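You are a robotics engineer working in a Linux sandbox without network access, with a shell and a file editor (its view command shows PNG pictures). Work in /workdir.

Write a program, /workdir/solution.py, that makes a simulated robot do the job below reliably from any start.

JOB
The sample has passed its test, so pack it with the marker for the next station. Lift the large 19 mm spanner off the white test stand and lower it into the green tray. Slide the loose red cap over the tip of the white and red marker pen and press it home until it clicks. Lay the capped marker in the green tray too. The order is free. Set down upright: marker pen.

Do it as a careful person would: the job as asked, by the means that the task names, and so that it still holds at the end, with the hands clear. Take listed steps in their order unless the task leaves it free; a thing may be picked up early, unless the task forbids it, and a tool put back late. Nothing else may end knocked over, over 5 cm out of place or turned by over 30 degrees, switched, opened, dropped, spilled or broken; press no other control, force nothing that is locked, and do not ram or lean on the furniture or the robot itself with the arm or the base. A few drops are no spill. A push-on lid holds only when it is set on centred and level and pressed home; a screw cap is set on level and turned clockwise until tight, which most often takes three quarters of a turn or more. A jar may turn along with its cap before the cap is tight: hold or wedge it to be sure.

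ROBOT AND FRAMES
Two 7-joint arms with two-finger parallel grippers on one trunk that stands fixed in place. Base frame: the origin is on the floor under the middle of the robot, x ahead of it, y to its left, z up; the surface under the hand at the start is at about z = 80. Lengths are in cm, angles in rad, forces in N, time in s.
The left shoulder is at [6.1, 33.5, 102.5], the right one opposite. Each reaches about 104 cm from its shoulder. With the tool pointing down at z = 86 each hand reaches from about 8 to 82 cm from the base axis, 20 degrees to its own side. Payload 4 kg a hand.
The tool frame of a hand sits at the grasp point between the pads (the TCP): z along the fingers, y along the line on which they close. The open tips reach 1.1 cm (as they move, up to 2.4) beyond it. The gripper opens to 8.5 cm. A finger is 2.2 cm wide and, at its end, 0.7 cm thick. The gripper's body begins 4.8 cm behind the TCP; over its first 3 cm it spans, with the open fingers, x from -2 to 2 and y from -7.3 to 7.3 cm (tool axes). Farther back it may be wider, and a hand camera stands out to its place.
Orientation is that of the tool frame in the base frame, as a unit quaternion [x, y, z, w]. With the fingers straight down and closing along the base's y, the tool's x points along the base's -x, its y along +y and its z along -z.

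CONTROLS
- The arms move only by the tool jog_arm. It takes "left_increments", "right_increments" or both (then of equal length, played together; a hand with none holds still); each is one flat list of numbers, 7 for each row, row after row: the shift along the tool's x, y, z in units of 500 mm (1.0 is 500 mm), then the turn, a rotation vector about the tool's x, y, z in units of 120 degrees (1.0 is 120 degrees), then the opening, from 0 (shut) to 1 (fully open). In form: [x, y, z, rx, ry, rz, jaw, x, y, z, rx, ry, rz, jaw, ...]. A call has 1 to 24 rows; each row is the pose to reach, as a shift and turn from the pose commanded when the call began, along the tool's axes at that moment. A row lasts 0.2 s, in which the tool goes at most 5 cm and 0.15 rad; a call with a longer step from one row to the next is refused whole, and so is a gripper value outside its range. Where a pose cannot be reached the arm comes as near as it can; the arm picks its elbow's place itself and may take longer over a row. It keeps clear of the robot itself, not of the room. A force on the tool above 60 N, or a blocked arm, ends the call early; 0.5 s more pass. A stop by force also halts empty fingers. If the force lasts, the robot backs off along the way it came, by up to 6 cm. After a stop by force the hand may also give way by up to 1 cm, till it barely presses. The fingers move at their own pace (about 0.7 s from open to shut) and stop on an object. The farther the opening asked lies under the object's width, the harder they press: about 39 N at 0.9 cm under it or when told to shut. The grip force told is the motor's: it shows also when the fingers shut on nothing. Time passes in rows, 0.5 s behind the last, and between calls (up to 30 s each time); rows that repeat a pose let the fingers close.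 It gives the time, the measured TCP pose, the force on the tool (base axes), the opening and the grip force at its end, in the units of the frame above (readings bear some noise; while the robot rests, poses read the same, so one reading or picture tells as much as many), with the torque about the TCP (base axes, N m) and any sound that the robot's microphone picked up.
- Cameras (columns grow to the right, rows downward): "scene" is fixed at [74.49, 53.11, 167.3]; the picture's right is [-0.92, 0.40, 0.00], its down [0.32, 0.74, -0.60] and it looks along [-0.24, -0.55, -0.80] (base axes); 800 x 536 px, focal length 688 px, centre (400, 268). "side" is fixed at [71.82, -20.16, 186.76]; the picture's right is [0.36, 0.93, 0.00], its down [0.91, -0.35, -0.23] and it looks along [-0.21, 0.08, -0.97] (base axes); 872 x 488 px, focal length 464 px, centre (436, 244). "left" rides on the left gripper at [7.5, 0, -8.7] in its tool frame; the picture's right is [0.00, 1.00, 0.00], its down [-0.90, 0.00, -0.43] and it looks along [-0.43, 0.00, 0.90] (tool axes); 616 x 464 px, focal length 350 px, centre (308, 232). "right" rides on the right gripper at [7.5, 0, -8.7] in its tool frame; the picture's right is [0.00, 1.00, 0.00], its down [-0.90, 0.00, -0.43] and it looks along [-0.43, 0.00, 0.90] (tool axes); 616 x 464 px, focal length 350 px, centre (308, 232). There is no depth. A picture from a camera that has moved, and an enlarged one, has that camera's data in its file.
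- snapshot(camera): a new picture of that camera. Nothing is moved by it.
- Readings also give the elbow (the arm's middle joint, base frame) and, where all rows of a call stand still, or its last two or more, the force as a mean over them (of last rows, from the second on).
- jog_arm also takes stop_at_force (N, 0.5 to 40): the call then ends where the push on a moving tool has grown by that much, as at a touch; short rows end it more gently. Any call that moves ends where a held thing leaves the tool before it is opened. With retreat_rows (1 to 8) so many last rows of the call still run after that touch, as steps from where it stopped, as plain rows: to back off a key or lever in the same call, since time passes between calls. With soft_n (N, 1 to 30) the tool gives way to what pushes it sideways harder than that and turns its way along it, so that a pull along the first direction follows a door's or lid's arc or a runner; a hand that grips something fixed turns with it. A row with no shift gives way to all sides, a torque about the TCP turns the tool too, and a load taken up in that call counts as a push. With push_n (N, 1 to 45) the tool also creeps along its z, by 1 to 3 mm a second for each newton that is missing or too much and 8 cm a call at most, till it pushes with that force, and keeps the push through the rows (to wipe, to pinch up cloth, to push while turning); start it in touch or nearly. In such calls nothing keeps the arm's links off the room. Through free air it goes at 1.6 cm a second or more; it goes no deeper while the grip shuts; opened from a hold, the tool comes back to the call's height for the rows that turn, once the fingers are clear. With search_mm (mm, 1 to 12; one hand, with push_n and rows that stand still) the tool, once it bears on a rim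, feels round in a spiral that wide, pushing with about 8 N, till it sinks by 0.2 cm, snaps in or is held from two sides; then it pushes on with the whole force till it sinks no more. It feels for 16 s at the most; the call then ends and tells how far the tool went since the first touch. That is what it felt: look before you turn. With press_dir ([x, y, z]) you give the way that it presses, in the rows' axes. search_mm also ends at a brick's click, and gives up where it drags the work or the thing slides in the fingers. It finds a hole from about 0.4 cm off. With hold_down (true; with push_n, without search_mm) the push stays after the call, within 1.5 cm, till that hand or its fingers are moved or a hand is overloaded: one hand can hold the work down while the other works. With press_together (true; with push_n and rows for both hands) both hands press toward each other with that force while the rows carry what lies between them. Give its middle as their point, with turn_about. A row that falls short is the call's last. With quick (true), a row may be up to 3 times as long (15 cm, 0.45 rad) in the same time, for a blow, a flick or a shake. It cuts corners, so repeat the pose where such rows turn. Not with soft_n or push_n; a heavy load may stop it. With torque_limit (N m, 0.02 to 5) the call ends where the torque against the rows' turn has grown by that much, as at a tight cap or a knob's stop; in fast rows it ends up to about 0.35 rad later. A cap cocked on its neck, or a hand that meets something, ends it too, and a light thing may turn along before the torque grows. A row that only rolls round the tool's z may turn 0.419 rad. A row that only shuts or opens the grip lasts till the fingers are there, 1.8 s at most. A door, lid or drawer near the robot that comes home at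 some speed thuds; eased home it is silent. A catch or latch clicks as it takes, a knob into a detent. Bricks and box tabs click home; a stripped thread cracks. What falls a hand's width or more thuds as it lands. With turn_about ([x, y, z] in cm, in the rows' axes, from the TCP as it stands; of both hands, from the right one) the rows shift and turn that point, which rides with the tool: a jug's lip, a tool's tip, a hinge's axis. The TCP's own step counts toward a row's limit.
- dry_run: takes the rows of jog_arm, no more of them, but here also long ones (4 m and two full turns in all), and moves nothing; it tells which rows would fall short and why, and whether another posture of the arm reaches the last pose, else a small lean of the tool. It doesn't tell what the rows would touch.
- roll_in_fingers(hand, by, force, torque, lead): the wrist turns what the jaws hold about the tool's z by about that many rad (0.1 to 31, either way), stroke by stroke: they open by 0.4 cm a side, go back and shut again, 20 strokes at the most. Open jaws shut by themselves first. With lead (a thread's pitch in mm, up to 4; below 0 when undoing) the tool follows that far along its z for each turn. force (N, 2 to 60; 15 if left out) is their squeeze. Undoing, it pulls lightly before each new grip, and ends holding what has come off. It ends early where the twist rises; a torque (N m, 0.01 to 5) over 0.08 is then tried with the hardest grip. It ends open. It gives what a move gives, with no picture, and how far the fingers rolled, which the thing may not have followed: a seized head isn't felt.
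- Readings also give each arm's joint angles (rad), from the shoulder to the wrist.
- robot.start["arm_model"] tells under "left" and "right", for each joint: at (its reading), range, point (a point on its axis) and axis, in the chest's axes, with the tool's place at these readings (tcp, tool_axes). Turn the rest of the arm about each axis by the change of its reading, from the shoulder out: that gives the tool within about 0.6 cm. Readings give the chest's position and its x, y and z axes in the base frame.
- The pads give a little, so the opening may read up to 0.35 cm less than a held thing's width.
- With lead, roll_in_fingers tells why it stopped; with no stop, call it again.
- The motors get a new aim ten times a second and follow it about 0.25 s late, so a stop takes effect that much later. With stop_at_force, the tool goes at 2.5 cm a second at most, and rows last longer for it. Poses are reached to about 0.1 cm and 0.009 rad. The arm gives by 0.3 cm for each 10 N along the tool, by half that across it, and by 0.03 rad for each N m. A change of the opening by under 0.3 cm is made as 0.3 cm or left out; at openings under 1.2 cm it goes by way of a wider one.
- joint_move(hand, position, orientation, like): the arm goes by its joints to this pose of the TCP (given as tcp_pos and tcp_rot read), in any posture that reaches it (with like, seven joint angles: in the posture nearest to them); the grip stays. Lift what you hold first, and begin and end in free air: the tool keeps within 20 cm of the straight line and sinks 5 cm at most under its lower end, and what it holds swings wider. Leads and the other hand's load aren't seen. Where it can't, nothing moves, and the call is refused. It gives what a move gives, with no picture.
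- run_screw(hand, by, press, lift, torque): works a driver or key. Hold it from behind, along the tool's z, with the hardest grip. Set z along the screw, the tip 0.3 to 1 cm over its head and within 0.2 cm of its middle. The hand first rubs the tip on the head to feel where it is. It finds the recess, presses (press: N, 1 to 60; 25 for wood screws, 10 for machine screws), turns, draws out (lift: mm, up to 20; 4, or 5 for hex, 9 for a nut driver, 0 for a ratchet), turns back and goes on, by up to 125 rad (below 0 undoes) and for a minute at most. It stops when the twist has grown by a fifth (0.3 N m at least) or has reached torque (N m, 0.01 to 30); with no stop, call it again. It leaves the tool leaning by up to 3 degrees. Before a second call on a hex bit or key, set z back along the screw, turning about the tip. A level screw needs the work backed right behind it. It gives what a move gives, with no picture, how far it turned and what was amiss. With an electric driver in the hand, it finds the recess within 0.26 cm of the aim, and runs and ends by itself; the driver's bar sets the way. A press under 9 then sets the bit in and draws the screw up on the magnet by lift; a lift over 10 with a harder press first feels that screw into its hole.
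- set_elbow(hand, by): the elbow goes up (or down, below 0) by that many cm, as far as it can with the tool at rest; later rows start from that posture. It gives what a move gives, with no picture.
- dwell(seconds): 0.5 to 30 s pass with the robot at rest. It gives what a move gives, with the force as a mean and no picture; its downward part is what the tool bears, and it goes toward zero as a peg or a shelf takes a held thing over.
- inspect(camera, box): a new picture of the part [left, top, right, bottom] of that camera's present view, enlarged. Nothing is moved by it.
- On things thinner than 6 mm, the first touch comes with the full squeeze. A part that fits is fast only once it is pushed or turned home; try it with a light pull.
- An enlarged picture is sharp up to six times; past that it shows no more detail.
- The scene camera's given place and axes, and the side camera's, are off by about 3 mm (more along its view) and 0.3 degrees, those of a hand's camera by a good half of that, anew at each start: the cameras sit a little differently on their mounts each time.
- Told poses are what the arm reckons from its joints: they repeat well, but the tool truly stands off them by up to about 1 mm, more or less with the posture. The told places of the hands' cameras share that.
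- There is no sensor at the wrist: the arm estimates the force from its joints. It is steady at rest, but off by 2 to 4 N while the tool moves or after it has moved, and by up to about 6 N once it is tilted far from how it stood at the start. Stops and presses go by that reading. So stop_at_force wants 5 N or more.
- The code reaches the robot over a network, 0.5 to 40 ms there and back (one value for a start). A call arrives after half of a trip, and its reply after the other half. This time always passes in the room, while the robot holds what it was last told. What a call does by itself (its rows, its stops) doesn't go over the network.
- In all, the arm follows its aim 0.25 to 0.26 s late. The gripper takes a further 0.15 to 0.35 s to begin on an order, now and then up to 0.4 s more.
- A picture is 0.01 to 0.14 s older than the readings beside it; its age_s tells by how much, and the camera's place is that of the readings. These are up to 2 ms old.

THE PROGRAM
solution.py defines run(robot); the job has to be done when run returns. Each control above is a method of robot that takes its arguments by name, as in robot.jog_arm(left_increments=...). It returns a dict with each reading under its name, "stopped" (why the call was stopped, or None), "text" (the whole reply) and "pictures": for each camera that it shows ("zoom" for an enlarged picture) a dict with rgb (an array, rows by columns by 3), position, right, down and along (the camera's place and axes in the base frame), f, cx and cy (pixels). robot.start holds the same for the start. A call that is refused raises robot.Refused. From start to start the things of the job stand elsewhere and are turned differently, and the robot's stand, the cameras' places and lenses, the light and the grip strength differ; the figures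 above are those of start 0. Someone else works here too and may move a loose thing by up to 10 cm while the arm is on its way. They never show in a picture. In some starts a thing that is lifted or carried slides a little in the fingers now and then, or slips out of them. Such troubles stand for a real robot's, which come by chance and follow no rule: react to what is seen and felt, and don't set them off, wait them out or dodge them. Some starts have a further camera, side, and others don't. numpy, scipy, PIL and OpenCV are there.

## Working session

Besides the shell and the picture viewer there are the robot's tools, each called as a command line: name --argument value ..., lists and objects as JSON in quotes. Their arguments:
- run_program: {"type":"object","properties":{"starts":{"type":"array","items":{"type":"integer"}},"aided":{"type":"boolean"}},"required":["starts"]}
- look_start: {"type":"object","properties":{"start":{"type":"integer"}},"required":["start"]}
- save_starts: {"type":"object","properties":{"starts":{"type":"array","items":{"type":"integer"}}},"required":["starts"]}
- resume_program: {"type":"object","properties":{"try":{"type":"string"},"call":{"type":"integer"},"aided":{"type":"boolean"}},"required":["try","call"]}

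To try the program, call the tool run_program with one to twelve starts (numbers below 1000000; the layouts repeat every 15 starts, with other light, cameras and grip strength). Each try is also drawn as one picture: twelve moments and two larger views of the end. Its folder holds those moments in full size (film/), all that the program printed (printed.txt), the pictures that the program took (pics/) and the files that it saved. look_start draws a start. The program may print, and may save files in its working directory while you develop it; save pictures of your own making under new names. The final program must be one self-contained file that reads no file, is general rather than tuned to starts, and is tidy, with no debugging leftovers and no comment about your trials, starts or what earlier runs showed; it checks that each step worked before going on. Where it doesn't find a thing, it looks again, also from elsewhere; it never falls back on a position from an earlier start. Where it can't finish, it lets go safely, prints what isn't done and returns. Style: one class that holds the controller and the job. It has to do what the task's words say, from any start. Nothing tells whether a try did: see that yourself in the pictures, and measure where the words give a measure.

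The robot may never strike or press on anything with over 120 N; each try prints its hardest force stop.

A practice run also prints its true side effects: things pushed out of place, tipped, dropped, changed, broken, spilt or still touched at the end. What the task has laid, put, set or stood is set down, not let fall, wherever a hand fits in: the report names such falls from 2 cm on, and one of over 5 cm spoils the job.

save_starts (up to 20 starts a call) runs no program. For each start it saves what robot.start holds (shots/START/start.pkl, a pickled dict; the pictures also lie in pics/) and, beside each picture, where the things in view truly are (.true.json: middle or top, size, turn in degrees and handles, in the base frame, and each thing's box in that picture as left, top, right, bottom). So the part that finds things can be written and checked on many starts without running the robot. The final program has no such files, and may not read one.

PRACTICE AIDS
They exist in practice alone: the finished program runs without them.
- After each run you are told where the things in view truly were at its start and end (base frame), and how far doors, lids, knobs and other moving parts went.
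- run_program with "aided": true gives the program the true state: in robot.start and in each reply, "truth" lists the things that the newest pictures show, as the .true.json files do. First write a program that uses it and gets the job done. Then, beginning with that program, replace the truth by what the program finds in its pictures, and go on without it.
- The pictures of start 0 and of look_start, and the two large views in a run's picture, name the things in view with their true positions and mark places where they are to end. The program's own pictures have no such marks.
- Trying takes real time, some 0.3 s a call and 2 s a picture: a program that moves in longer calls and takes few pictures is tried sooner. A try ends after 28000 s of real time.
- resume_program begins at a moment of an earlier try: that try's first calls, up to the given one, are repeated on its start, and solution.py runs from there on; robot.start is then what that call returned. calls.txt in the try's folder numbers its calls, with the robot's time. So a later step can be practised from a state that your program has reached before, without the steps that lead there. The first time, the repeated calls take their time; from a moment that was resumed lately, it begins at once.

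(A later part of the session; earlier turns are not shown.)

```bash
cd /workdir; sed -n 481,950p src/b_job.py
```

```text
            if self.search(name, self.sweep(posts)):
                return
        raise RuntimeError(f"the {name} is nowhere to be seen")

    def find_mouth(self, hand):
        """Look along the lying cap to tell its open end from its closed one."""
        cap = self.rests["cap"]
        heading = np.degrees(np.arctan2(cap[1, 0], cap[0, 0]))
        sides = heading + np.add.outer((0, 180), (0, -15, 15, -30, 30)).ravel()
        if not self.watch(hand, cap[:3, 3], (22, 28, 36, 46), (45, 55), sides):
            raise RuntimeError("the cap's ends can't be seen")
        pictures = self.look(cap[:3, 3], 6, [hand])
        if not self.look_for("cap", pictures):
            raise RuntimeError("the cap isn't where it was")
        cap = self.rests["cap"]
        if not stands(cap):
            if (pictures[0]["position"] - cap[:3, 3]) @ cap[:3, 0] > 0:
                cap = cap @ turned(Z, 180)
            self.rests["cap"] = cap if hollowness(cap, pictures[0]) > 0.25 else cap @ turned(Z, 180)

    def slid(self, hand, pictures, up_to=np.inf):
        """The pose that the held thing has slid to between the pads, or None if it isn't seen."""
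        name, guess = self.held[hand], self.held_pose(hand)
        fits = np.array([fit(name, guess, pictures, (size, 0.1, 0.6 * size, 0, 8 * size, 0.4), size / 2, up_to=up_to)
                         for size in (0.25, 0.7, 1.4)])
        scores = match(name, fits, pictures, 0.1, up_to)
        return fits[np.argmax(scores > 0.9 * scores.max())] if scores.max() > 0.7 * SEEN[name] else None

    def note_grip(self, hand, thing):
        """Note the held thing's pose, brought into the plane midway between the pads."""
        grip = inv(self.tool(hand)) @ thing
        grip[:3, :3] = pose(turn=swing(grip[:3, 0], unit(grip[:3, 0] * (1, 0, 1))))[:3, :3] @ grip[:3, :3]
        grip[1, 3] = 0
        if self.held[hand] in ROUND:
            grip[:3, 1] = -np.copysign(Y, grip[0, 0])
            grip[:3, 2] = np.cross(grip[:3, 0], grip[:3, 1])
        self.grip[hand] = grip

    def look_in_hand(self, hand, pictures=None):
        """Measure the held thing's pose anew. Returns whether it is seen."""
        thing = self.slid(hand, pictures or [self.snapshot(hand)])
        if thing is not None:
            self.note_grip(hand, thing)
        return thing is not None

    def survey(self):
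        """Find the things of the job and map what else stands on the bench."""
        pictures = [self.first_pictures[hand] for hand in SIDE] + self.sweep(POSTS[:1])
        for name in ("tray", "cap", "marker", "spanner"):
            if not self.search(name, pictures):
                self.attempt(self.find, name)
        spanner = self.rests.get("spanner")
        if spanner is not None and spanner[2, 3] > PLATE_TOP:
            self.pad = np.append(spanner[:2, 3] + BALANCE * spanner[:2, 0], PAD_TOP)
        self.map_bench(pictures + [self.snapshot(name) for name in self.first_pictures if name not in SIDE])

    def map_bench(self, pictures):
        """Carve away all the space through which the bare bench or the tray is seen."""
        cells = level_grid(1.0, BENCH)[:, :, 0]
        small = np.vstack(self.loose_balls("spanner") or [(55, 0, BENCH)])[:, :2]
        off = cdist(cells.reshape(-1, 3)[:, :2], small).min(axis=1).reshape(cells.shape[:2])
        seeds = off < 4
        for _ in range(2):
            masks = [bare_pixels(picture, cells[seeds]) for picture in pictures]
            self.bare = seen_through(pictures, masks, cells) | (off < 2.5)
            self.front = cells[np.argmax(self.bare.sum(axis=1) > 15), 0, 0]
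            by_tray = (abs(self.tray_depth(cells) + 7) < 4) & (abs(cells[..., 0] - self.front - 10) < 7)
            seeds = ndimage.binary_erosion(self.bare) | by_tray
        if "tray" in self.rests:
            masks = [mask | tray_pixels(picture, self.rests["tray"]) for picture, mask in zip(pictures, masks)]
        voxels = level_grid(1.0, BENCH + np.arange(CLUTTER) + 0.5)
        filled = np.cumprod(~seen_through(pictures, masks, voxels), axis=2).astype(bool)
        filled[~filled[:, :, 2] | (off < 2.5) | (cells[..., 0] < self.front + 2)] = False
        filled[self.tray_depth(cells) > -2] = False
        if self.pad is not None:
            by_spanner = (abs(carried(inv(self.rests["spanner"]), cells)[..., :2]) < (17, 8)).all(axis=-1)
            filled[by_spanner, int(PLATE_TOP - BENCH - 1):] = False
        self.bare = ndimage.binary_closing(self.bare, iterations=2) & ~filled[:, :, 0]
        self.bare |= (self.tray_depth(cells) > -2) & (cells[..., 0] >= self.front)
        self.field = ndimage.distance_transform_edt(~np.pad(filled, ((0, 0), (0, 0), (0, 15)))) - 0.5

    def open_bench(self):
        """A map of how far each place on the bench is from its edge and from anything on it."""
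        cells = level_grid(1.0, BENCH)[:, :, 0]
        free = self.bare & (self.tray_depth(cells) < -1)
        for balls in self.loose_balls():
            free &= (cdist(cells.reshape(-1, 3)[:, :2], balls[:, :2]).min(axis=1) > 1.5).reshape(free.shape)
        return cells, ndimage.distance_transform_edt(free)

    # ---- Picking up and setting down ----

    def grasps(self, name):
        """Tool poses from which the resting thing can be gripped, and what speaks against each."""
        thing = self.rests[name]
        down = turned(X, 180)
        if stands(thing):
            heading, lean = np.array(list(product(range(0, 360, 15), range(-45, 46, 5)))).T
            tools = thing @ pose((ROUND[name][-1][1] - 1.3, 0, 0)) @ turned(Y, 90) @ turned(Z, heading)
            return backed(tools @ turned(Y, lean) @ down, 1.1), ((lean - 15) / 16) ** 2
        stations, best_station, best_lean, heading_costs = LYING_GRASPS[name]
        station, flipped, lean, roll = np.array(list(product(
            stations, (0, 1), range(-45, 46, 5), range(-32, 33, 8)))).T
        tools = (thing @ pose(np.outer(station, X)) @ turned(X, roll) @ turned(Y, lean)
                 @ turned(Z, 180 * flipped) @ down)
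        # The tips go as far past the thing's axis as the ground below allows.
        deeper = 0.7 * propped(thing)
        headroom = np.minimum(tools[:, 2, 3] - self.ground(tools[:, :3, 3]), 1.7 + deeper) - 0.1
        tilt = abs(tools[:, 2, :3])
        past = np.minimum((headroom - 1.1 * tilt[:, 0] - 1.6 * tilt[:, 1]) / tilt[:, 2], 1.2 + deeper)
        bite = past + 0.55 * np.tan(np.radians(abs(lean)))
        costs = (((station - best_station) / 3) ** 2 + ((lean - best_lean) / 22) ** 2 + (roll / 16) ** 2
                 + (np.maximum(0.6 - bite, 0) / 0.3) ** 2 + np.take(heading_costs, flipped.astype(int)))
        return tools @ pose(np.outer(past - finger_tip(1.7), Z)), costs

    def close_in(self, hand, name, grasp, looks):
        """Come down to just over the thing, with up to two looks. Returns the grasp, or None if it moved."""
        for look, standoff in enumerate((STANDOFF, 4.5)):
            if look:
                self.opening[hand] = 4.0
                self.move(hand, backed(grasp, standoff))
            if look < looks:
                before = self.rests[name]
                pictures = self.look(before[:3, 3], 20, [hand])
                if not (self.search(name, pictures, None) if look else self.look_for(name, pictures)):
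                    return None
                distance, angle = gap_between(before, self.rests[name])
                if distance > 1.2 or angle > 8:
                    return None
                grasp = self.rests[name] @ inv(before) @ grasp
        return grasp

    def pick(self, hand, name, limit=25):
        """Lift a thing. Returns False if this hand has no good way to grip it."""
        if self.held[hand] and not self.put(hand, False):
            raise RuntimeError(f"the {hand} hand isn't free")
        for looks in (2, 2, 2, 1, 1, 0):
            self.find(name)
            self.make_way(OTHER[hand], self.rests[name][:3, 3])
            if name == "cap" and hand == "left" and not stands(self.rests[name]):
                self.find_mouth(hand)
            tools, costs = self.grasps(name)
            self.opening[hand] = 6.5
            index = self.approach(hand, tools, backed(tools, STANDOFF), costs, limit, opening=3.0, target=name)
            if index is None:
                return False
            grasp = self.close_in(hand, name, tools[index], looks)
            if grasp is not None:
                break
            self.move(hand, backed(tools[index], STANDOFF))
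        thing = self.rests.pop(name)
        self.lost[name] = thing[:3, 3]
        self.set_down.discard(name)
        self.failed.append(grasp)
        crowding = self.crowding(hand, grasp[None], 4.0, name, low=True)[0]
        opening = self.opening[hand] = max(4.0 - 2 * crowding, 2.6)
        self.move(hand, backed(grasp, 4.5))
        rest = self.feel(hand, grasp)
        if rest > 0.7:
            raise RuntimeError(f"the fingers met something on their way to the {name}")
        self.move(hand, backed(grasp, rest + 0.15 * (rest > 0)))
        self.set_opening(hand, 0.0)
        if not 1.0 < self.now[hand + "_width"] < 2.3:
            self.set_opening(hand, opening)
            raise RuntimeError(f"the {hand} hand didn't get hold of the {name}")
        self.failed.pop()
        self.held[hand] = name
        self.note_grip(hand, thing)
        self.lift(hand)
        return True

    def lift(self, hand):
        """Raise the gripped thing, after drawing it out from under whatever may overhang it."""
        way, heading = np.array(list(product(range(9), range(0, 360, 15)))).T
        tools = pose(way[:, None] * turned(Z, heading)[:, :3, 0] + 0.3 * Z) @ self.tool(hand)
        load = carried(tools @ self.grip[hand], thing_balls(self.held[hand])[:, :3])
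        room = self.room(load).min(axis=1)
        if room[0] < 0.8:
            costs = way / 4 + 2 * np.maximum(2 - room, 0) ** 2 + self.crowding(hand, tools, low=True) ** 2
            self.feel(hand, tools[costs.argmin()])
        self.move(hand, raised(self.tool(hand), 2.5), 0.6)

    def let_go(self, hand, way=6):
        self.held[hand] = None
        self.set_opening(hand, 4.0)
        self.move(hand, backed(self.tool(hand), way))

    def bench_spots(self, hand):
        """Poses for the held thing on the open bench within reach of both hands, with costs."""
        name = self.held[hand]
        cells, free = self.open_bench()
        places = cells[::2, ::2][free[::2, ::2] > 2.5]
        along_fingers = -self.grip[hand][2, 0]
        if name in ("cap", "pen") and along_fingers > (0.8 if name == "cap" else 0.3):
            rest = pose((0, 0, -ROUND[name][0][0])) @ turned(Y, -90)
        else:
            rest = pose((0, 0, LYING[name]))
        spots = (pose(places)[:, None] @ turned(Z, np.arange(0, 360, 15)) @ rest).reshape(-1, 4, 4)
        under = carried(spots, thing_balls(name)[:, :3])[..., :2] - AREA[0]
        room = ndimage.map_coordinates(free, np.moveaxis(under, -1, 0), order=1).min(axis=1)
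        far = [np.maximum(norm((spots[:, :3, 3] - shoulder)[:, :2], axis=1) - 63, 0) / 4
               for shoulder in self.shoulder.values()]
        return spots, np.maximum(6 - room, 0) ** 2 / 8 + BARRED * (room < 1) + np.square(far).sum(axis=0)

    def near(self, name, points, distance):
        """By how much each set of points comes nearer than that to a thing, seen from above."""
        if name not in self.rests:
            return 0
        balls = moved(self.rests[name], thing_balls(name))
        gaps = norm(points[..., None, :2] - balls[:, :2], axis=-1) - balls[:, 3]
        return np.maximum(distance - gaps.min(axis=(-2, -1)), 0)

    def tray_spots(self, hand):
        """Poses in the tray, with costs: the pen upright in a corner, the spanner across it."""
        floor = raised(self.rests["tray"], TRAY_FLOOR)
        if self.held[hand] == "pen":
            corners = np.array(list(product((-1, 1), (-1, 1), [0]))) * (TRAY - 3.8)
            spots = floor @ pose(corners)[:, None] @ turned(Z, np.arange(0, 360, 15)) @ turned(Y, -90)
            spots = raised(spots.reshape(-1, 4, 4), -ROUND["pen"][0][0])
            overhang = np.maximum(self.front + 2 - spots[:, 0, 3], 0)
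            aside = (spots[:, 1, 3] - floor[1, 3]) / 30
            return spots, 1 - aside + 2 * overhang + self.near("spanner", spots[:, None, :3, 3], 4) ** 2
        spots = floor @ turned(Z, np.arange(0, 360, 2)) @ pose((-0.2, 0, LYING["spanner"]))
        points = carried(spots, OUTLINES["spanner"][0])
        room = self.tray_depth(points).min(axis=1)
        return spots, 6 * (room.max() - room) + BARRED * (room < 0.8) + self.near("pen", points, 5) ** 2

    def put(self, hand, in_tray, limit=25):
        """Set the held thing down. Returns False if this hand can't reach a good place for it."""
        name, mate = self.held[hand], OTHER[hand]
        hover = TRAY[2] + 2.5 if in_tray else 3.5
        for looks in range(4):
            if in_tray:
                self.find("tray")
            before = self.tool(hand)
            spots, costs = self.tray_spots(hand) if in_tray else self.bench_spots(hand)
            tools = spots @ inv(self.grip[hand])
            index = self.approach(hand, tools, raised(tools, hover), costs + 1 + tools[:, 2, 2], limit + looks)
            if index is None:
                return False
            if looks and gap_between(before, self.tool(hand))[0] < 2.5:
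                break
            if in_tray and not self.held[mate]:
                self.watch(mate, self.rests["tray"][:3, 3] + 4 * Z)
            pictures = self.look(self.held_pose(hand)[:3, 3], 26 if in_tray else 17)
            if name != "cap":
                self.look_in_hand(hand, pictures)
            if in_tray:
                self.look_for("tray", pictures)
        # Fingers that reach past the thing touch down before it does.
        balls = moved(tools[index], self.balls(hand))
        goal = raised(tools[index], BENCH + in_tray * TRAY_FLOOR - (balls[:, 2] - balls[:, 3]).min())
        if self.feel(hand, raised(goal, 1.5)) > 0.3 or self.feel(hand, raised(goal, -2), 0.15) > 3.2:
            self.failed.append(tools[index])
            self.move(hand, raised(goal, hover))
            raise RuntimeError(f"the {name} met something on its way down")
        if not stands(spots[index]):
            self.move(hand, raised(self.tool(hand), 0.2))
        self.rests[name] = spots[index]
        self.set_down.add(name)
        self.let_go(hand, STANDOFF if in_tray else 6)
        if in_tray:
            self.look_for(name)
        return True

    def fetch(self, hand, name):
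        """Get a thing into a hand; the other hand brings it nearer if need be."""
        mate = OTHER[hand]
        if self.held[hand] == name or self.held[mate] != name and self.pick(hand, name):
            return
        brought = (self.held[mate] == name or self.pick(mate, name)) and self.put(mate, False)
        if not (brought and self.pick(hand, name)):
            raise RuntimeError(f"the {name} is out of reach")

    # ---- Capping ----

    def meeting(self):
        """A pose for the marker low over the open bench, and the cap's roll about it."""
        cells, free = self.open_bench()
        worth = np.minimum(free, 11) - 0.15 * norm(cells[..., :2] - (55, 0), axis=-1)
        places = []
        for _ in range(4):
            best = np.unravel_index(worth.argmax(), worth.shape)
            places.append((cells[best], worth[best]))
            worth[norm(cells - cells[best], axis=-1) < 5] = -BARRED
        rolls = turned(X, np.arange(0, 360, 15))
        marker_tool, cap_tool = inv(self.grip["right"]), pose((CAP_HOME, 0, 0)) @ inv(self.grip["left"])
        # Cameras at right angles see the joint best, and the hands must not meet.
        right = moved(marker_tool, hand_balls(4.0))
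        lefts = [moved(tool, hand_balls(1.8)) for tool in rolls @ cap_tool]
        gaps = np.array([(cdist(right[:, :3], left[:, :3]) - right[:, 3:] - left[:, 3]).min() for left in lefts])
        pairs = 6 * rolls[:, 1, 1] ** 2 + 3 * np.maximum(2 - gaps, 0) ** 2
        steps = np.arange(len(rolls))
        stroke = pose(np.outer((0, 3.5, 7), X))[:, None]
        options = []
        for (place, worth), height, heading, rise in product(places, (7, 9, 12), range(60, 121, 15),
                                                             (20, 35, 45, 55)):
            markers = pose(place + height * Z) @ turned(Z, heading) @ turned(Y, -rise) @ pose(-3 * X) @ rolls
            costs = {}
            for hand, tools in (("right", markers[None] @ marker_tool), ("left", markers @ stroke @ cap_tool)):
                crossed = np.maximum(18 - SIDE[hand] * (backed(tools, HAND)[..., 1, 3] - place[1]), 0) / 8
                costs[hand] = (self.strain(hand, tools) + 2 * (1 + tools[..., 2, 2]) ** 2 + crossed ** 2
                               + 30 * self.crowding(hand, tools, alone=True) ** 2 + self.misgiving(tools)
                               + self.crowding(hand, raised(tools, -2), alone=True) ** 2).max(axis=0)
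            total = costs["right"][:, None] + costs["left"][(steps[:, None] + steps) % len(rolls)] + pairs
            roll, apart = np.unravel_index(total.argmin(), total.shape)
            options.append((total.min() + height / 6 - worth / 3, markers[roll], rolls[apart]))
        return min(options, key=lambda option: option[0])[1:]

    def cap_goal(self, roll, along):
        """The left tool's pose that puts the cap on the marker's axis, so far along it."""
        return self.held_pose("right") @ roll @ pose((along, 0, 0)) @ inv(self.grip["left"])

    def cap_on_marker(self):
        """The cap's pose in the marker's frame."""
        return inv(self.held_pose("right")) @ self.held_pose("left")

    def sight_joint(self):
        """Let each hand's camera measure, against its own part, how the other part sits in its pads."""
        span = {"left": CAP_FRONT, "right": np.inf}
        for hand in ("right", "left"):
            mate, pictures = OTHER[hand], [self.snapshot(hand)]
            own, other = self.held_pose(hand), self.held_pose(mate)
            found = fit(self.held[hand], own, pictures, (0.4, 0.2, 0, 0, 0, 0), 0.25, up_to=span[hand])
            along, aside, _ = (inv(own) @ found)[:3, 3]
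            seen = self.slid(mate, pictures, span[mate])
            if seen is None:
                return False
            seen = pose(-aside * own[:3, 1]) @ seen
            if hand == "right":
                self.note_grip(hand, own @ pose(along * X))
            else:
                seen = seen @ pose((inv(seen) @ other)[0, 3] * X)
            self.note_grip(mate, seen)
        return True

    def align(self, roll):
        """Bring the cap's mouth just before the nib, on the marker's axis. Returns whether it is there."""
        for gap in (2.2, 1.3, 1.3, 1.3, 1.3, 1.3):
            self.move("left", self.cap_goal(roll, CAP_AT_NIB + gap))
            if self.sight_joint():
                cap = self.cap_on_marker()
                offset = norm((cap[:3, 3] + ROUND["cap"][0][0] * cap[:3, 0])[1:])
                if gap < 2 and offset < 0.15 and norm(cap[1:3, 0]) < np.radians(3):
                    self.move("left", self.cap_goal(roll, CAP_AT_NIB + 0.5))
                    return True
        return False

    def cap_marker(self):
        marker, roll = self.meeting()
        self.make_way("left", marker[:3, 3] - 8 * Y)
        self.failed.append(marker @ inv(self.grip["right"]))
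        self.go("right", self.failed[-1])
        self.look_in_hand("right")
        self.go("left", self.cap_goal(roll, CAP_AT_NIB + 4))
        self.clicked = False
        for tries in range(4):
            if not self.align(roll) and tries < 2:
                continue
            self.feel("left", self.cap_goal(roll, CAP_HOME - 0.3), 0.25)
            push = dict(push_n=18 + 4 * tries, press_dir=(-self.grip["left"][:3, 0]).tolist())
            short = self.cap_on_marker()[0, 3] - CAP_HOME
            if short < 1:
                self.jog("left", [self.tool("left")] * 10, **push)
            elif tries and short < 2.5:
                self.jog("left", [self.tool("left")] * 10, search_mm=3, **push)
            if self.clicked:
                break
            self.move("left", self.cap_goal(roll, CAP_AT_NIB + 3))
            self.look_in_hand("right")
        else:
            self.put("left", False)
            raise RuntimeError("the cap doesn't click home")
        self.capped = True
        self.held["left"] = "pen"
        self.grip["left"] = self.grip["left"] @ pose((-CAP_HOME, 0, 0))
        self.let_go("right")
        self.look_in_hand("left")
        self.park("right")

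    # ---- The job ----

    def packed(self, name):
        if name not in self.set_down or name not in self.rests:
            return False
        thing = self.rests[name]
        points = carried(thing, thing_balls(name)[:, :3])
        settled = stands(thing) if name == "pen" else points[:, 2].max() < BENCH + 2.5
        return settled and self.tray_depth(points).min() > -0.3

    def pack_pen(self):
        if not self.capped:
            self.fetch("left", "cap")
            self.fetch("right", "marker")
            self.fetch("left", "cap")
            if all(self.held.values()):
                self.cap_marker()
        if self.capped:
            self.fetch("left", "pen")
            if not (self.put("left", True) or self.put("left", False)):
                raise RuntimeError("there is no place for the marker")

    def pack_spanner(self):
        if "spanner" not in self.held.values():
            self.find("spanner")
            on_stand = self.rests["spanner"][2, 3] > PLATE_TOP
            if not (self.pick("left", "spanner", 5 if on_stand else 25) or self.pick("right", "spanner")
                    or self.pick("left", "spanner")):
                raise RuntimeError("the spanner is out of reach")
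        hand = "left" if self.held["left"] == "spanner" else "right"
        if not (self.put(hand, True, 25 if hand == "left" else 6) or self.put(hand, False)):
            raise RuntimeError("there is no place for the spanner")

    def check_tray(self):
        """See where the tray, the pen and the spanner are now."""
        self.find("tray")
        self.park("right")
        middle = self.rests["tray"][:3, 3] + 4 * Z
        if not self.held["left"]:
            self.watch("left", middle, (42, 52))
        pictures = self.look(middle, 22)
        for name in ("tray", "pen", "spanner"):
            if name in self.rests and not self.look_for(name, pictures):
                self.find(name)

    def attempt(self, step, *arguments):
        """Do a step; if it fails, tell why and draw the empty hands back."""
        try:
            step(*arguments)
        except (RuntimeError, self.robot.Refused) as trouble:
            print(f"Setback: {trouble}.")
            if step != self.draw_back:
                self.attempt(self.draw_back)

    def draw_back(self):
        for hand in SIDE:
            if not self.held[hand] and self.tool(hand)[2, 3] < BENCH + 8:
                self.move(hand, backed(self.tool(hand), 6))

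    def empty_hands(self):
        for hand in SIDE:
            for _ in range(3):
                if self.held[hand]:
                    self.attempt(self.put, hand, False)

    def work(self):
        self.survey()
        for _ in range(3):
            for name, step in (("pen", self.pack_pen), ("spanner", self.pack_spanner)):
                for _ in range(6):
                    if not self.packed(name):
                        self.attempt(step)
                self.empty_hands()
            self.attempt(self.check_tray)
            if self.packed("pen") and self.packed("spanner"):
                break
        for hand in SIDE:
            self.attempt(self.park, hand)
        undone = [text for text, done in (("the cap is not on the marker", self.capped),
                                          ("the marker does not stand in the tray", self.packed("pen")),
                                          ("the spanner does not lie in the tray", self.packed("spanner")))
                  if not done]
        print("Not done: " + "; ".join(undone) + "." if undone else "Done.")


def run(robot):
    Packer(robot).work()
```

```bash
cd /workdir; cat src/hooks.py src/x_drop.py dev/inject.sh dev/build.sh; cat dev/ed.py
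```

```text
# ---------------- development hooks ----------------
import time as _time, traceback as _tb, pickle as _pickle
_LOG = open('log.txt', 'w'); _CALLS = open('calls.pkl', 'wb')
def _log(*a):
    print(*a, file=_LOG, flush=True)
def _show(T):
    return '(%.2f %.2f %.2f h%.1f e%.1f)' % (*T[:3, 3], np.degrees(np.arctan2(T[1, 0], T[0, 0])), np.degrees(np.arcsin(np.clip(T[2, 0], -1, 1))))
_TRUE = {}; _NAMES = {'marker': 'marker pen', 'pen': 'marker pen', 'cap': 'marker cap', 'spanner': 'spanner', 'tray': 'pass tray'}
class _Spy:
    def __init__(s, robot): s.r = robot; s.start = robot.start; s.Refused = robot.Refused; s.n = 0; s.t = 0; s.pics = 0
    def __getattr__(s, name):
        def call(**kw):
            s.n += 1
            try: reply = getattr(s.r, name)(**kw)
            except s.r.Refused as e: _log('   REFUSED', name, e); raise
            s.t = reply.get('time_s', s.t)
            if name in ('jog_arm', 'joint_move', 'dry_run'):
                _pickle.dump((s.n, name, kw, {k: v for k, v in reply.items() if k not in ('pictures', 'truth')}), _CALLS); _CALLS.flush()
            if s.n > 520: raise SystemError('too many calls')
            if name in ('snapshot', 'inspect'):
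                s.pics += 1
                for t in reply.get('truth') or []:
                    if 'centre' in t: _TRUE[t['name']] = (t['centre'], t.get('yaw'), t.get('tilt'), s.n)
            extra = [l for l in reply['text'].split('\n') if l and not l.startswith(('left_', 'right_', 'chest', 'time_s', 'left joints allow', 'right joints allow', 'stops so far'))]
            opts = {k: v for k, v in kw.items() if 'increments' not in k}
            if name == 'jog_arm' and (extra or opts):
                h = 'left' if 'left_increments' in kw else 'right'
                _log('   #%d jog' % s.n, h, list(opts), reply[h + '_tcp_pos'], 'F', reply[h + '_contact_force'], 'w', reply[h + '_width'], ' | '.join(extra).replace('the force on the tool changed by as much as was asked','touch').split('; the commanded')[0][:170])
            if name == 'dry_run' and 'short' in reply['text']: _log('   #%d dry' % s.n, __import__('re').sub(r'row [\d, ]+ \(', '(', reply['text'])[:130].replace('\n', ' | '))
            return reply
        return call
def _wrap(name, after):
    plain = getattr(Packer, name)
    def wrapped(self, *a, **k):
        t0 = _time.process_time()
        result = plain(self, *a, **k)
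        _log('#%d %.0fs %s' % (self.robot.n, self.robot.t, name), after(self, result, *a, **k), 'cpu %.1f' % (_time.process_time() - t0))
        return result
    setattr(Packer, name, wrapped)
_LAST = []
_match = match
def match(name, poses, pictures, *a, **k):
    r = _match(name, poses, pictures, *a, **k)
    if len(poses) in (1, 3): _LAST.extend(np.round(r, 2).tolist())
    return r
def _scores():
    r = list(_LAST)[-7:]; _LAST.clear(); return r
_wrap('search', lambda s, r, name, pics, *a: f"{name} {_show(s.rests[name]) if r else 'NOT SEEN'} {_scores()} n{len(pics)} true {_TRUE.get(_NAMES[name])}")
_wrap('look_in_hand', lambda s, r, hand, *a: f"{hand} {r} grip {_show(s.grip[hand])} at {_show(s.held_pose(hand))} {_scores()} true {_TRUE.get(_NAMES[s.held[hand]])}")
_wrap('close_in', lambda s, r, hand, name, g, l: f"{hand} {name} " + ('None' if r is None else 'tool %s z %s in thing %s crowd %.2f' % (_show(r), np.round(r[:3, 2], 2), np.round((inv(s.rests[name]) @ r)[:3, 3], 2), s.crowding(hand, r[None], 4.0, name, True)[0])))
_wrap('find_mouth', lambda s, r, hand: f"{_show(s.rests['cap'])} true {_TRUE.get('marker cap')}")
_hol = hollowness
def hollowness(c, p):
    r = _hol(c, p); _log('   hollow %.2f' % r, np.round(carried(inv(c), p['position'][None])[0])); return r
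_wrap('pick', lambda s, r, hand, name, *a: f"{hand} {name} {r} " + (f"grip {_show(s.grip[hand])} w {s.now[hand + '_width']}" if r else ''))
_wrap('put', lambda s, r, hand, tray, *a: f"{hand} tray={tray} {r} " + ' '.join(f'{k}{_show(v)}' for k, v in s.rests.items()))
_wrap('meeting', lambda s, r: f"{_show(r[0])} right z {np.round((r[0] @ inv(s.grip['right']))[:3, 2], 2)} left z {np.round((r[0] @ r[1] @ inv(s.grip['left']))[:3, 2], 2)}")
_wrap('sight_joint', lambda s, r: f"{r} {np.round(s.cap_on_marker()[:3, 3], 2)} tilt {np.round(np.degrees(s.cap_on_marker()[1:3, 0]), 1)} L {_show(s.grip['left'])} R {_show(s.grip['right'])} {_scores()}")
_wrap('cap_marker', lambda s, r: '')
_wrap('survey', lambda s, r: (_pickle.dump({k: v for k, v in s.__dict__.items() if k in ('bare', 'field', 'pad', 'rests')}, open('map.pkl', 'wb')), f'pad {s.pad}')[1])
_print = print
def print(*a, **k):
    _print(*a, **k)
    if 'file' not in k: _print('>>', *a, file=_LOG, flush=True)
def run(robot):
    spy = _Spy(robot)
    try: Packer(spy).work()
    except Exception: print(_tb.format_exc()[-1200:])
    print('calls', spy.n, 'pictures', spy.pics, 'time', spy.t)

# ---------------- injected drops (practice only) ----------------
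import os as _os
_PLAN = PLAN
_plain_follow = Packer.follow
_count = {}
def _follow(self, hand, path):
    name = self.held[hand]
    if name and len(path) > 6:
        key = (name, hand); _count[key] = _count.get(key, 0) + 1
        for n, h, k, share in _PLAN.get(self._layout, []):
            if (n, h, k) == (name, hand, _count[key]):
                cut = max(int(share * len(path)), 1)
                _plain_follow(self, hand, path[:cut])
                _log('   INJECT drop', name, _show(self.held_pose(hand)))
                self.now = self.robot.jog_arm(**{hand + '_increments': [0, 0, 0, 0, 0, 0, 0.45] * 4})
                self.set_opening(hand, 0.0)
    _plain_follow(self, hand, path)
Packer.follow = _follow
_plain_survey = Packer.survey
_LAYOUTS = LAYOUTS
def _survey(self):
    _plain_survey(self)
    self._layout = int(np.argmin(norm(np.array(_LAYOUTS) - [*self.rests['tray'][:2, 3], *self.rests['spanner'][:2, 3]], axis=1)))
    _log('layout', self._layout, _os.getcwd())
Packer.survey = _survey
#!/bin/sh
# usage: inject.sh "{layout: [(name, hand, nth long carry, share), ...]}"
cd /workdir
python3 - "$1" <<'P'
import sys,pickle
sys.path.insert(0,'dev'); from t2 import truth
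L=[truth(s)['pass tray']['centre'][:2]+truth(s)['spanner']['centre'][:2] for s in range(15)]
s=open('src/x_drop.py').read().replace('= PLAN','= '+sys.argv[1]).replace('= LAYOUTS','= '+repr([list(map(float,l)) for l in L]))
open('/tmp/x_drop.py','w').write(s)
P
dev/build.sh dev /tmp/x_drop.py
#!/bin/sh
cd /workdir
cat src/a_head.py src/b_job.py > solution.py
[ "$1" = dev ] && cat src/hooks.py $2 >> solution.py
python3 -m py_compile solution.py && wc -l solution.py
def sub(f,a,b,n=1):
    s=open(f).read(); assert s.count(a)==n,(a,s.count(a)); open(f,'w').write(s.replace(a,b))
A='/workdir/src/a_head.py'; B='/workdir/src/b_job.py'; H='/workdir/src/hooks.py'
```

run_program --starts '[15,34,37,31,35,33]' --aided true

```text
start 15: the program ran to its end; ended at 306 s after 188 calls; force stops 0; side effects: none; picture: runs/019_start15/film.png
truly, at the start (base frame, cm): spanner middle [78.2, -27.9, 85.6], turned -82.0 degrees; pass tray top [56.3, 21.8, 80.4], turned 8.0 degrees; marker pen middle [61.9, -6.9, 80.9], turned -90.0 degrees; bottle cap middle [64.7, -38.0, 88.8], turned -98.0 degrees; bottle cap middle [65.2, -33.0, 88.8], turned -123.0 degrees; chrome electrolyte bottle middle [64.7, -38.0, 84.7], turned -98.0 degrees; nickel electrolyte bottle middle [65.2, -33.0, 84.7], turned -123.0 degrees; water beaker middle [64.0, -43.4, 83.1], turned -138.0 degrees; waste beaker middle [63.5, -49.6, 83.1], turned -140.0 degrees; marker cap middle [55.9, -17.0, 82.2], turned -90.0 degrees; test cell middle [81.3, -30.4, 97.1], slid to -0.2 (shut -0.2, open 0.4); pass tray middle [56.3, 21.8, 83.0], turned 8.0 degrees; rubber pad middle [77.5, -28.8, 84.5], turned -90.0 degrees; test head middle [87.0, -28.7, 101.9], slid to 9.0 (shut 0.0,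 open 10.0); balance knob middle [72.4, -8.3, 86.5], turned to 0.0 degrees (shut -120.0, open 120.0); test stand middle [84.1, -24.7, 94.4], turned -90.0 degrees
truly, at the end (base frame, cm): spanner middle [55.7, 21.9, 80.9], turned -25.0 degrees; pass tray top [56.2, 21.7, 80.4], turned 8.0 degrees; marker pen middle [64.9, 29.0, 86.3], turned -178.0 degrees; bottle cap middle [64.7, -38.0, 88.8], turned -98.0 degrees; marker cap middle [64.7, 29.0, 91.4], turned -82.0 degrees; bottle cap middle [65.2, -33.0, 88.8], turned -123.0 degrees; chrome electrolyte bottle middle [64.7, -38.0, 84.7], turned -98.0 degrees; nickel electrolyte bottle middle [65.2, -33.0, 84.7], turned -123.0 degrees; water beaker middle [64.0, -43.4, 83.1], turned -138.0 degrees; test cell middle [81.4, -30.5, 97.1], slid to -0.2 (shut -0.2, open 0.4); waste beaker middle [63.5, -49.6, 83.1], turned -140.0 degrees; test head middle [87.0, -28.7, 101.9], slid to 9.0 (shut 0.0, open 10.0); rubber pad middle [77.6, -33.3, 84.5], turned -65.0 degrees; pass tray middle [56.2, 21.7, 83.0], turned 8.0 degrees; pipette plunger middle [76.0, 55.8, 81.5], slid to -0.0 (shut 0.0, open 1.5); left tilt foot middle [73.4, 15.5, 81.9], turned to -0.0 degrees (shut 0.0, open 95.0)
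truly, parts that move: test cell slides from -2 (shut) to 4 (open) mm: -2 at the start, -2 to -2 on the way, -2 at the end; test head slides from 0 (shut) to 100 (open) mm: 90 at the start, 90 to 90 on the way, 90 at the end; balance knob turns from -120 (shut) to 120 (open) degrees: 0 at the start, 0 to 0 on the way, 0 at the end; stop key slides from 0 (shut) to 2 (open) mm: -0 at the start, -0 to -0 on the way, -0 at the end; list key slides from 0 (shut) to 2 (open) mm: -0 at the start, -0 to -0 on the way, -0 at the end; save key slides from 0 (shut) to 2 (open) mm: -0 at the start, -0 to -0 on the way, -0 at the end; start key slides from 0 (shut) to 2 (open) mm: -0 at the start, -0 to -0 on the way, -0 at the end; mode key slides from 0 (shut) to 2 (open) mm: -0 at the start, -0 to -0 on the way, -0 at the end
Setback: the marker slipped out of the right hand.
Setback: the spanner slipped out of the right hand.
Setback: the fingers met something on their way to the spanner.
Setback: the fingers met something on their way to the spanner.
Done.
calls 188 pictures 44 time 305.6

start 34: the program ran to its end; ended at 264 s after 164 calls; force stops 0; side effects: none; picture: runs/019_start34/film.png
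truly, at the start (base frame, cm): spanner middle [78.2, -22.9, 85.6], turned -82.0 degrees; pass tray top [53.2, 24.9, 80.4], turned 90.0 degrees; marker pen middle [61.9, -1.9, 80.9], turned -90.0 degrees; pass tray middle [53.2, 24.9, 83.0], turned 90.0 degrees; bottle cap middle [65.2, -28.0, 88.8], turned -123.0 degrees; bottle cap middle [64.7, -33.0, 88.8], turned -98.0 degrees; marker cap middle [55.9, -12.0, 82.2], turned -90.0 degrees; stop key middle [73.7, 10.0, 87.9], slid to -0.0 (shut 0.0, open 0.2); nickel electrolyte bottle middle [65.2, -28.0, 84.7], turned -123.0 degrees; list key middle [73.5, 6.3, 87.9], slid to -0.0 (shut 0.0, open 0.2); save key middle [73.4, 10.0, 85.7], slid to -0.0 (shut 0.0, open 0.2); chrome electrolyte bottle middle [64.7, -33.0, 84.7], turned -98.0 degrees; start key middle [73.3, 8.1, 85.7], slid to -0.0 (shut 0.0, open 0.2); mode key middle [73.3, 6.3, 85.7], slid to -0.0 (shut 0.0, open 0.2); end point knob middle [72.5, 3.1, 86.3], turned to 0.0 degrees (shut -60.0, open 60.0); left tilt foot middle [73.4, 20.5, 81.9], turned to -0.0 degrees (shut 0.0, open 95.0)
truly, at the end (base frame, cm): spanner middle [53.3, 25.3, 80.9], turned -57.0 degrees; pass tray top [53.3, 25.0, 80.4], turned 91.0 degrees; marker pen middle [58.2, 35.0, 86.3], turned 99.0 degrees; marker cap middle [58.1, 34.9, 91.4], turned -52.0 degrees; bottle cap middle [64.7, -33.0, 88.8], turned -98.0 degrees; bottle cap middle [65.2, -28.0, 88.8], turned -123.0 degrees; chrome electrolyte bottle middle [64.7, -33.0, 84.7], turned -98.0 degrees; water beaker middle [64.0, -38.4, 83.1], turned -138.0 degrees; waste beaker middle [63.5, -44.6, 83.1], turned -140.0 degrees; nickel electrolyte bottle middle [65.2, -28.0, 84.7], turned -123.0 degrees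; test cell middle [81.3, -25.4, 97.1], slid to -0.2 (shut -0.2, open 0.4); pass tray middle [53.3, 25.0, 83.0], turned 91.0 degrees; test head middle [87.0, -23.7, 101.9], slid to 9.0 (shut 0.0, open 10.0); rubber pad middle [77.5, -23.8, 84.5], turned -90.0 degrees; anvil middle [57.8, -75.0, 112.9], slid to -0.0 (shut -3.0, open 3.5); left tilt foot middle [73.4, 20.5, 81.9], turned to -0.0 degrees (shut 0.0, open 95.0)
truly, parts that move: stop key slides from 0 (shut) to 2 (open) mm: -0 at the start, -0 to -0 on the way, -0 at the end; list key slides from 0 (shut) to 2 (open) mm: -0 at the start, -0 to -0 on the way, -0 at the end; save key slides from 0 (shut) to 2 (open) mm: -0 at the start, -0 to -0 on the way, -0 at the end; start key slides from 0 (shut) to 2 (open) mm: -0 at the start, -0 to -0 on the way, -0 at the end; mode key slides from 0 (shut) to 2 (open) mm: -0 at the start, -0 to -0 on the way, -0 at the end; end point knob turns from -60 (shut) to 60 (open) degrees: 0 at the start, 0 to 0 on the way, 0 at the end; left tilt foot turns from 0 (shut) to 95 (open) degrees: -0 at the start, -0 to -0 on the way, -0 at the end; reset button slides from 0 (shut) to 2 (open) mm: -0 at the start, -0 to -0 on the way, -0 at the end
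Setback: the pen slipped out of the left hand.
Setback: the fingers met something on their way to the pen.
Done.
calls 164 pictures 36 time 264.2

start 37: the program ran to its end; ended at 216 s after 127 calls; force stops 0; side effects: none; picture: runs/019_start37/film.png
truly, at the start (base frame, cm): spanner middle [73.2, -22.9, 85.6], turned -82.0 degrees; pass tray top [62.6, 37.1, 80.4], turned -17.0 degrees; marker pen middle [56.9, -1.9, 80.9], turned -90.0 degrees; handwheel middle [52.4, -75.0, 100.9], turned to -0.0 degrees (shut -1350.0, open 1560.0); stop key middle [68.7, 10.0, 87.9], slid to -0.0 (shut 0.0, open 0.2); list key middle [68.5, 6.3, 87.9], slid to -0.0 (shut 0.0, open 0.2); save key middle [68.4, 10.0, 85.7], slid to -0.0 (shut 0.0, open 0.2); start key middle [68.3, 8.1, 85.7], slid to -0.0 (shut 0.0, open 0.2); mode key middle [68.3, 6.3, 85.7], slid to -0.0 (shut 0.0, open 0.2); end point knob middle [67.5, 3.1, 86.3], turned to 0.0 degrees (shut -60.0, open 60.0); left tilt foot middle [68.4, 20.5, 81.9], turned to -0.0 degrees (shut 0.0, open 95.0); pass tray middle [62.6, 37.1, 83.0], turned -17.0 degrees; balance knob middle [67.4, -3.3, 86.5], turned to 0.0 degrees (shut -120.0, open 120.0); marker cap middle [50.9, -12.0, 82.2], turned -90.0 degrees; right tilt foot middle [67.7, -4.3, 81.9], turned to -0.0 degrees (shut 0.0, open 95.0); waste beaker middle [58.5, -44.6, 83.1], turned -140.0 degrees
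truly, at the end (base frame, cm): spanner middle [62.6, 37.6, 80.9], turned -49.0 degrees; pass tray top [62.6, 37.1, 80.4], turned -17.0 degrees; marker pen middle [73.7, 40.1, 86.3], turned 120.0 degrees; bottle cap middle [59.7, -33.0, 88.8], turned -98.0 degrees; bottle cap middle [60.2, -28.0, 88.8], turned -123.0 degrees; marker cap middle [73.6, 40.0, 91.4], turned -17.0 degrees; chrome electrolyte bottle middle [59.7, -33.0, 84.7], turned -98.0 degrees; water beaker middle [59.0, -38.4, 83.1], turned -138.0 degrees; test cell middle [76.3, -25.4, 97.1], slid to -0.2 (shut -0.2, open 0.4); waste beaker middle [58.5, -44.6, 83.1], turned -140.0 degrees; nickel electrolyte bottle middle [60.2, -28.0, 84.7], turned -123.0 degrees; pass tray middle [62.6, 37.1, 83.0], turned -17.0 degrees; test head middle [82.0, -23.7, 101.9], slid to 9.0 (shut 0.0, open 10.0); rubber pad middle [72.5, -23.8, 84.5], turned -90.0 degrees; left tilt foot middle [68.4, 20.5, 81.9], turned to -0.0 degrees (shut 0.0, open 95.0); handwheel middle [52.4, -75.0, 100.9], turned to -0.0 degrees (shut -1350.0, open 1560.0)
truly, parts that move: handwheel turns from -1350 (shut) to 1560 (open) degrees: -0 at the start, -0 to -0 on the way, -0 at the end; stop key slides from 0 (shut) to 2 (open) mm: -0 at the start, -0 to -0 on the way, -0 at the end; list key slides from 0 (shut) to 2 (open) mm: -0 at the start, -0 to -0 on the way, -0 at the end; save key slides from 0 (shut) to 2 (open) mm: -0 at the start, -0 to -0 on the way, -0 at the end; start key slides from 0 (shut) to 2 (open) mm: -0 at the start, -0 to -0 on the way, -0 at the end; mode key slides from 0 (shut) to 2 (open) mm: -0 at the start, -0 to -0 on the way, -0 at the end; end point knob turns from -60 (shut) to 60 (open) degrees: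 0 at the start, 0 to 0 on the way, 0 at the end; left tilt foot turns from 0 (shut) to 95 (open) degrees: -0 at the start, -0 to -0 on the way, -0 at the end
Setback: the pen slipped out of the left hand.
Done.
calls 127 pictures 30 time 216.2

start 31: the program ran to its end; ended at 257 s after 157 calls; force stops 0; side effects: none; picture: runs/019_start31/film.png
truly, at the start (base frame, cm): spanner middle [83.2, -17.9, 85.6], turned -82.0 degrees; pass tray top [69.2, 46.3, 80.4], turned -10.0 degrees; marker pen middle [66.9, 3.1, 80.9], turned -90.0 degrees; anvil middle [62.8, -70.0, 112.9], slid to -0.0 (shut -3.0, open 3.5); handwheel middle [62.4, -70.0, 100.9], turned to -0.0 degrees (shut -1350.0, open 1560.0); diamond indenter middle [62.8, -70.0, 125.6], slid to -0.0 (shut 0.0, open 0.5); stop key middle [78.7, 15.0, 87.9], slid to -0.0 (shut 0.0, open 0.2); pass tray middle [69.2, 46.3, 83.0], turned -10.0 degrees; save key middle [78.4, 15.0, 85.7], slid to -0.0 (shut 0.0, open 0.2); list key middle [78.5, 11.3, 87.9], slid to -0.0 (shut 0.0, open 0.2); start key middle [78.3, 13.1, 85.7], slid to -0.0 (shut 0.0, open 0.2); left tilt foot middle [78.4, 25.5, 81.9], turned to -0.0 degrees (shut 0.0, open 95.0); mode key middle [78.3, 11.3, 85.7], slid to -0.0 (shut 0.0, open 0.2); end point knob middle [77.5, 8.2, 86.3], turned to 0.0 degrees (shut -60.0, open 60.0)
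truly, at the end (base frame, cm): spanner middle [68.9, 46.4, 80.9], turned 23.0 degrees; pass tray top [69.2, 46.3, 80.4], turned -10.0 degrees; marker pen middle [60.8, 53.9, 86.3], turned -71.0 degrees; marker cap middle [60.8, 54.0, 91.4], turned 135.0 degrees; bottle cap middle [69.7, -28.0, 88.8], turned -98.0 degrees; waste beaker middle [68.5, -39.6, 83.1], turned -140.0 degrees; bottle cap middle [70.2, -23.0, 88.8], turned -123.0 degrees; water beaker middle [69.0, -33.3, 83.1], turned -138.0 degrees; chrome electrolyte bottle middle [69.7, -28.0, 84.7], turned -98.0 degrees; pass tray middle [69.2, 46.3, 83.0], turned -10.0 degrees; anvil middle [62.8, -70.0, 112.9], slid to -0.0 (shut -3.0, open 3.5); handwheel middle [62.4, -70.0, 100.9], turned to -0.0 degrees (shut -1350.0, open 1560.0); nickel electrolyte bottle middle [70.2, -23.0, 84.7], turned -123.0 degrees; diamond indenter middle [62.8, -70.0, 125.6], slid to -0.0 (shut 0.0, open 0.5); test cell middle [86.3, -20.4, 97.1], slid to -0.2 (shut -0.2, open 0.4); left tilt foot middle [78.4, 25.5, 81.9], turned to -0.0 degrees (shut 0.0, open 95.0)
truly, parts that move: anvil slides from -30 (shut) to 35 (open) mm: -0 at the start, -0 to -0 on the way, -0 at the end; handwheel turns from -1350 (shut) to 1560 (open) degrees: -0 at the start, -0 to -0 on the way, -0 at the end; diamond indenter slides from 0 (shut) to 5 (open) mm: -0 at the start, -0 to -0 on the way, -0 at the end; stop key slides from 0 (shut) to 2 (open) mm: -0 at the start, -0 to -0 on the way, -0 at the end; save key slides from 0 (shut) to 2 (open) mm: -0 at the start, -0 to -0 on the way, -0 at the end; list key slides from 0 (shut) to 2 (open) mm: -0 at the start, -0 to -0 on the way, -0 at the end; start key slides from 0 (shut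) to 2 (open) mm: -0 at the start, -0 to -0 on the way, -0 at the end; left tilt foot turns from 0 (shut) to 95 (open) degrees: -0 at the start, -0 to -0 on the way, -0 at the end
Setback: the pen slipped out of the left hand.
Done.
calls 157 pictures 34 time 256.9

start 35: the program ran to its end; ended at 289 s after 195 calls; force stops 0; side effects: none; picture: runs/019_start35/film.png
truly, at the start (base frame, cm): spanner middle [78.2, -22.9, 85.6], turned -82.0 degrees; pass tray top [60.7, 17.7, 80.4], turned 91.0 degrees; marker pen middle [61.9, -1.9, 80.9], turned -90.0 degrees; bottle cap middle [65.2, -28.0, 88.8], turned -123.0 degrees; bottle cap middle [64.7, -33.0, 88.8], turned -98.0 degrees; marker cap middle [55.9, -12.0, 82.2], turned -90.0 degrees; nickel electrolyte bottle middle [65.2, -28.0, 84.7], turned -123.0 degrees; chrome electrolyte bottle middle [64.7, -33.0, 84.7], turned -98.0 degrees; pass tray middle [60.7, 17.7, 83.0], turned 91.0 degrees; water beaker middle [64.0, -38.4, 83.1], turned -138.0 degrees; test cell middle [81.3, -25.4, 97.1], slid to -0.2 (shut -0.2, open 0.4); waste beaker middle [63.5, -44.6, 83.1], turned -140.0 degrees; stop key middle [73.7, 10.0, 87.9], slid to -0.0 (shut 0.0, open 0.2); list key middle [73.5, 6.3, 87.9], slid to -0.0 (shut 0.0, open 0.2); save key middle [73.4, 10.0, 85.7], slid to -0.0 (shut 0.0, open 0.2); start key middle [73.3, 8.1, 85.7], slid to -0.0 (shut 0.0, open 0.2)
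truly, at the end (base frame, cm): spanner middle [61.6, 17.6, 80.9], turned -125.0 degrees; pass tray top [60.7, 17.7, 80.4], turned 91.0 degrees; marker pen middle [54.5, 27.0, 86.3], turned 7.0 degrees; marker cap middle [54.5, 27.1, 91.4], turned -147.0 degrees; bottle cap middle [64.7, -33.0, 88.8], turned -98.0 degrees; bottle cap middle [65.2, -28.0, 88.8], turned -123.0 degrees; chrome electrolyte bottle middle [64.7, -33.0, 84.7], turned -98.0 degrees; water beaker middle [64.0, -38.4, 83.1], turned -138.0 degrees; waste beaker middle [63.5, -44.6, 83.1], turned -140.0 degrees; nickel electrolyte bottle middle [65.2, -28.0, 84.7], turned -123.0 degrees; test cell middle [81.3, -25.4, 97.1], slid to -0.2 (shut -0.2, open 0.4); test head middle [87.0, -23.7, 101.9], slid to 9.0 (shut 0.0, open 10.0); pass tray middle [60.7, 17.7, 83.0], turned 91.0 degrees; rubber pad middle [77.6, -23.8, 84.5], turned -90.0 degrees; left tilt foot middle [73.4, 20.5, 81.9], turned to -0.0 degrees (shut 0.0, open 95.0); handwheel middle [57.4, -75.0, 100.9], turned to -0.0 degrees (shut -1350.0, open 1560.0)
truly, parts that move: test cell slides from -2 (shut) to 4 (open) mm: -2 at the start, -2 to -2 on the way, -2 at the end; stop key slides from 0 (shut) to 2 (open) mm: -0 at the start, -0 to -0 on the way, -0 at the end; list key slides from 0 (shut) to 2 (open) mm: -0 at the start, -0 to -0 on the way, -0 at the end; save key slides from 0 (shut) to 2 (open) mm: -0 at the start, -0 to -0 on the way, -0 at the end; start key slides from 0 (shut) to 2 (open) mm: -0 at the start, -0 to -0 on the way, -0 at the end; mode key slides from 0 (shut) to 2 (open) mm: -0 at the start, -0 to -0 on the way, -0 at the end; end point knob turns from -60 (shut) to 60 (open) degrees: 0 at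 the start, 0 to 0 on the way, 0 at the end; reset button slides from 0 (shut) to 2 (open) mm: -0 at the start, -0 to -0 on the way, -0 at the end
Setback: the spanner slipped out of the right hand.
Done.
calls 195 pictures 54 time 289.0

start 33: the program ran to its end; ended at 224 s after 134 calls; force stops 0; side effects: none; picture: runs/019_start33/film.png
truly, at the start (base frame, cm): spanner middle [78.2, -17.9, 85.6], turned -82.0 degrees; pass tray top [55.9, 38.4, 80.4], turned -71.0 degrees; marker pen middle [61.9, 3.1, 80.9], turned -90.0 degrees; anvil middle [57.8, -70.0, 112.9], slid to -0.0 (shut -3.0, open 3.5); handwheel middle [57.4, -70.0, 100.9], turned to -0.0 degrees (shut -1350.0, open 1560.0); pass tray middle [55.9, 38.4, 83.0], turned -71.0 degrees; load lever middle [61.6, -83.9, 94.2], turned to -0.0 degrees (shut 0.0, open 60.0); stop key middle [73.7, 15.0, 87.9], slid to -0.0 (shut 0.0, open 0.2); waste beaker middle [63.5, -39.6, 83.1], turned -140.0 degrees; list key middle [73.5, 11.3, 87.9], slid to -0.0 (shut 0.0, open 0.2); save key middle [73.4, 15.0, 85.7], slid to -0.0 (shut 0.0, open 0.2); start key middle [73.3, 13.1, 85.7], slid to -0.0 (shut 0.0, open 0.2)
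truly, at the end (base frame, cm): spanner middle [56.3, 37.6, 80.9], turned -40.0 degrees; pass tray top [55.9, 38.4, 80.4], turned -71.0 degrees; marker pen middle [58.4, 49.6, 86.3], turned -52.0 degrees; marker cap middle [58.5, 49.7, 91.4], turned 172.0 degrees; bottle cap middle [64.7, -28.0, 88.8], turned -98.0 degrees; bottle cap middle [65.2, -23.0, 88.8], turned -123.0 degrees; waste beaker middle [63.5, -39.6, 83.1], turned -140.0 degrees; pass tray middle [55.9, 38.4, 83.0], turned -71.0 degrees; water beaker middle [64.0, -33.4, 83.1], turned -138.0 degrees; chrome electrolyte bottle middle [64.7, -28.0, 84.7], turned -98.0 degrees; nickel electrolyte bottle middle [65.2, -23.0, 84.7], turned -123.0 degrees; anvil middle [57.8, -70.0, 112.9], slid to -0.0 (shut -3.0, open 3.5); handwheel middle [57.4, -70.0, 100.9], turned to -0.0 degrees (shut -1350.0, open 1560.0); test cell middle [81.3, -20.4, 97.1], slid to -0.2 (shut -0.2, open 0.4); left tilt foot middle [73.4, 25.5, 81.9], turned to -0.0 degrees (shut 0.0, open 95.0); stop key middle [73.7, 15.0, 87.9], slid to -0.0 (shut 0.0, open 0.2)
truly, parts that move: anvil slides from -30 (shut) to 35 (open) mm: -0 at the start, -0 to -0 on the way, -0 at the end; handwheel turns from -1350 (shut) to 1560 (open) degrees: -0 at the start, -0 to -0 on the way, -0 at the end; load lever turns from 0 (shut) to 60 (open) degrees: -0 at the start, -0 to -0 on the way, -0 at the end; stop key slides from 0 (shut) to 2 (open) mm: -0 at the start, -0 to -0 on the way, -0 at the end; list key slides from 0 (shut) to 2 (open) mm: -0 at the start, -0 to -0 on the way, -0 at the end; save key slides from 0 (shut) to 2 (open) mm: -0 at the start, -0 to -0 on the way, -0 at the end; start key slides from 0 (shut) to 2 (open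) mm: -0 at the start, -0 to -0 on the way, -0 at the end; end point knob turns from -60 (shut) to 60 (open) degrees: 0 at the start, 0 to 0 on the way, 0 at the end
Setback: the spanner slipped out of the right hand.
Done.
calls 134 pictures 30 time 223.8
```

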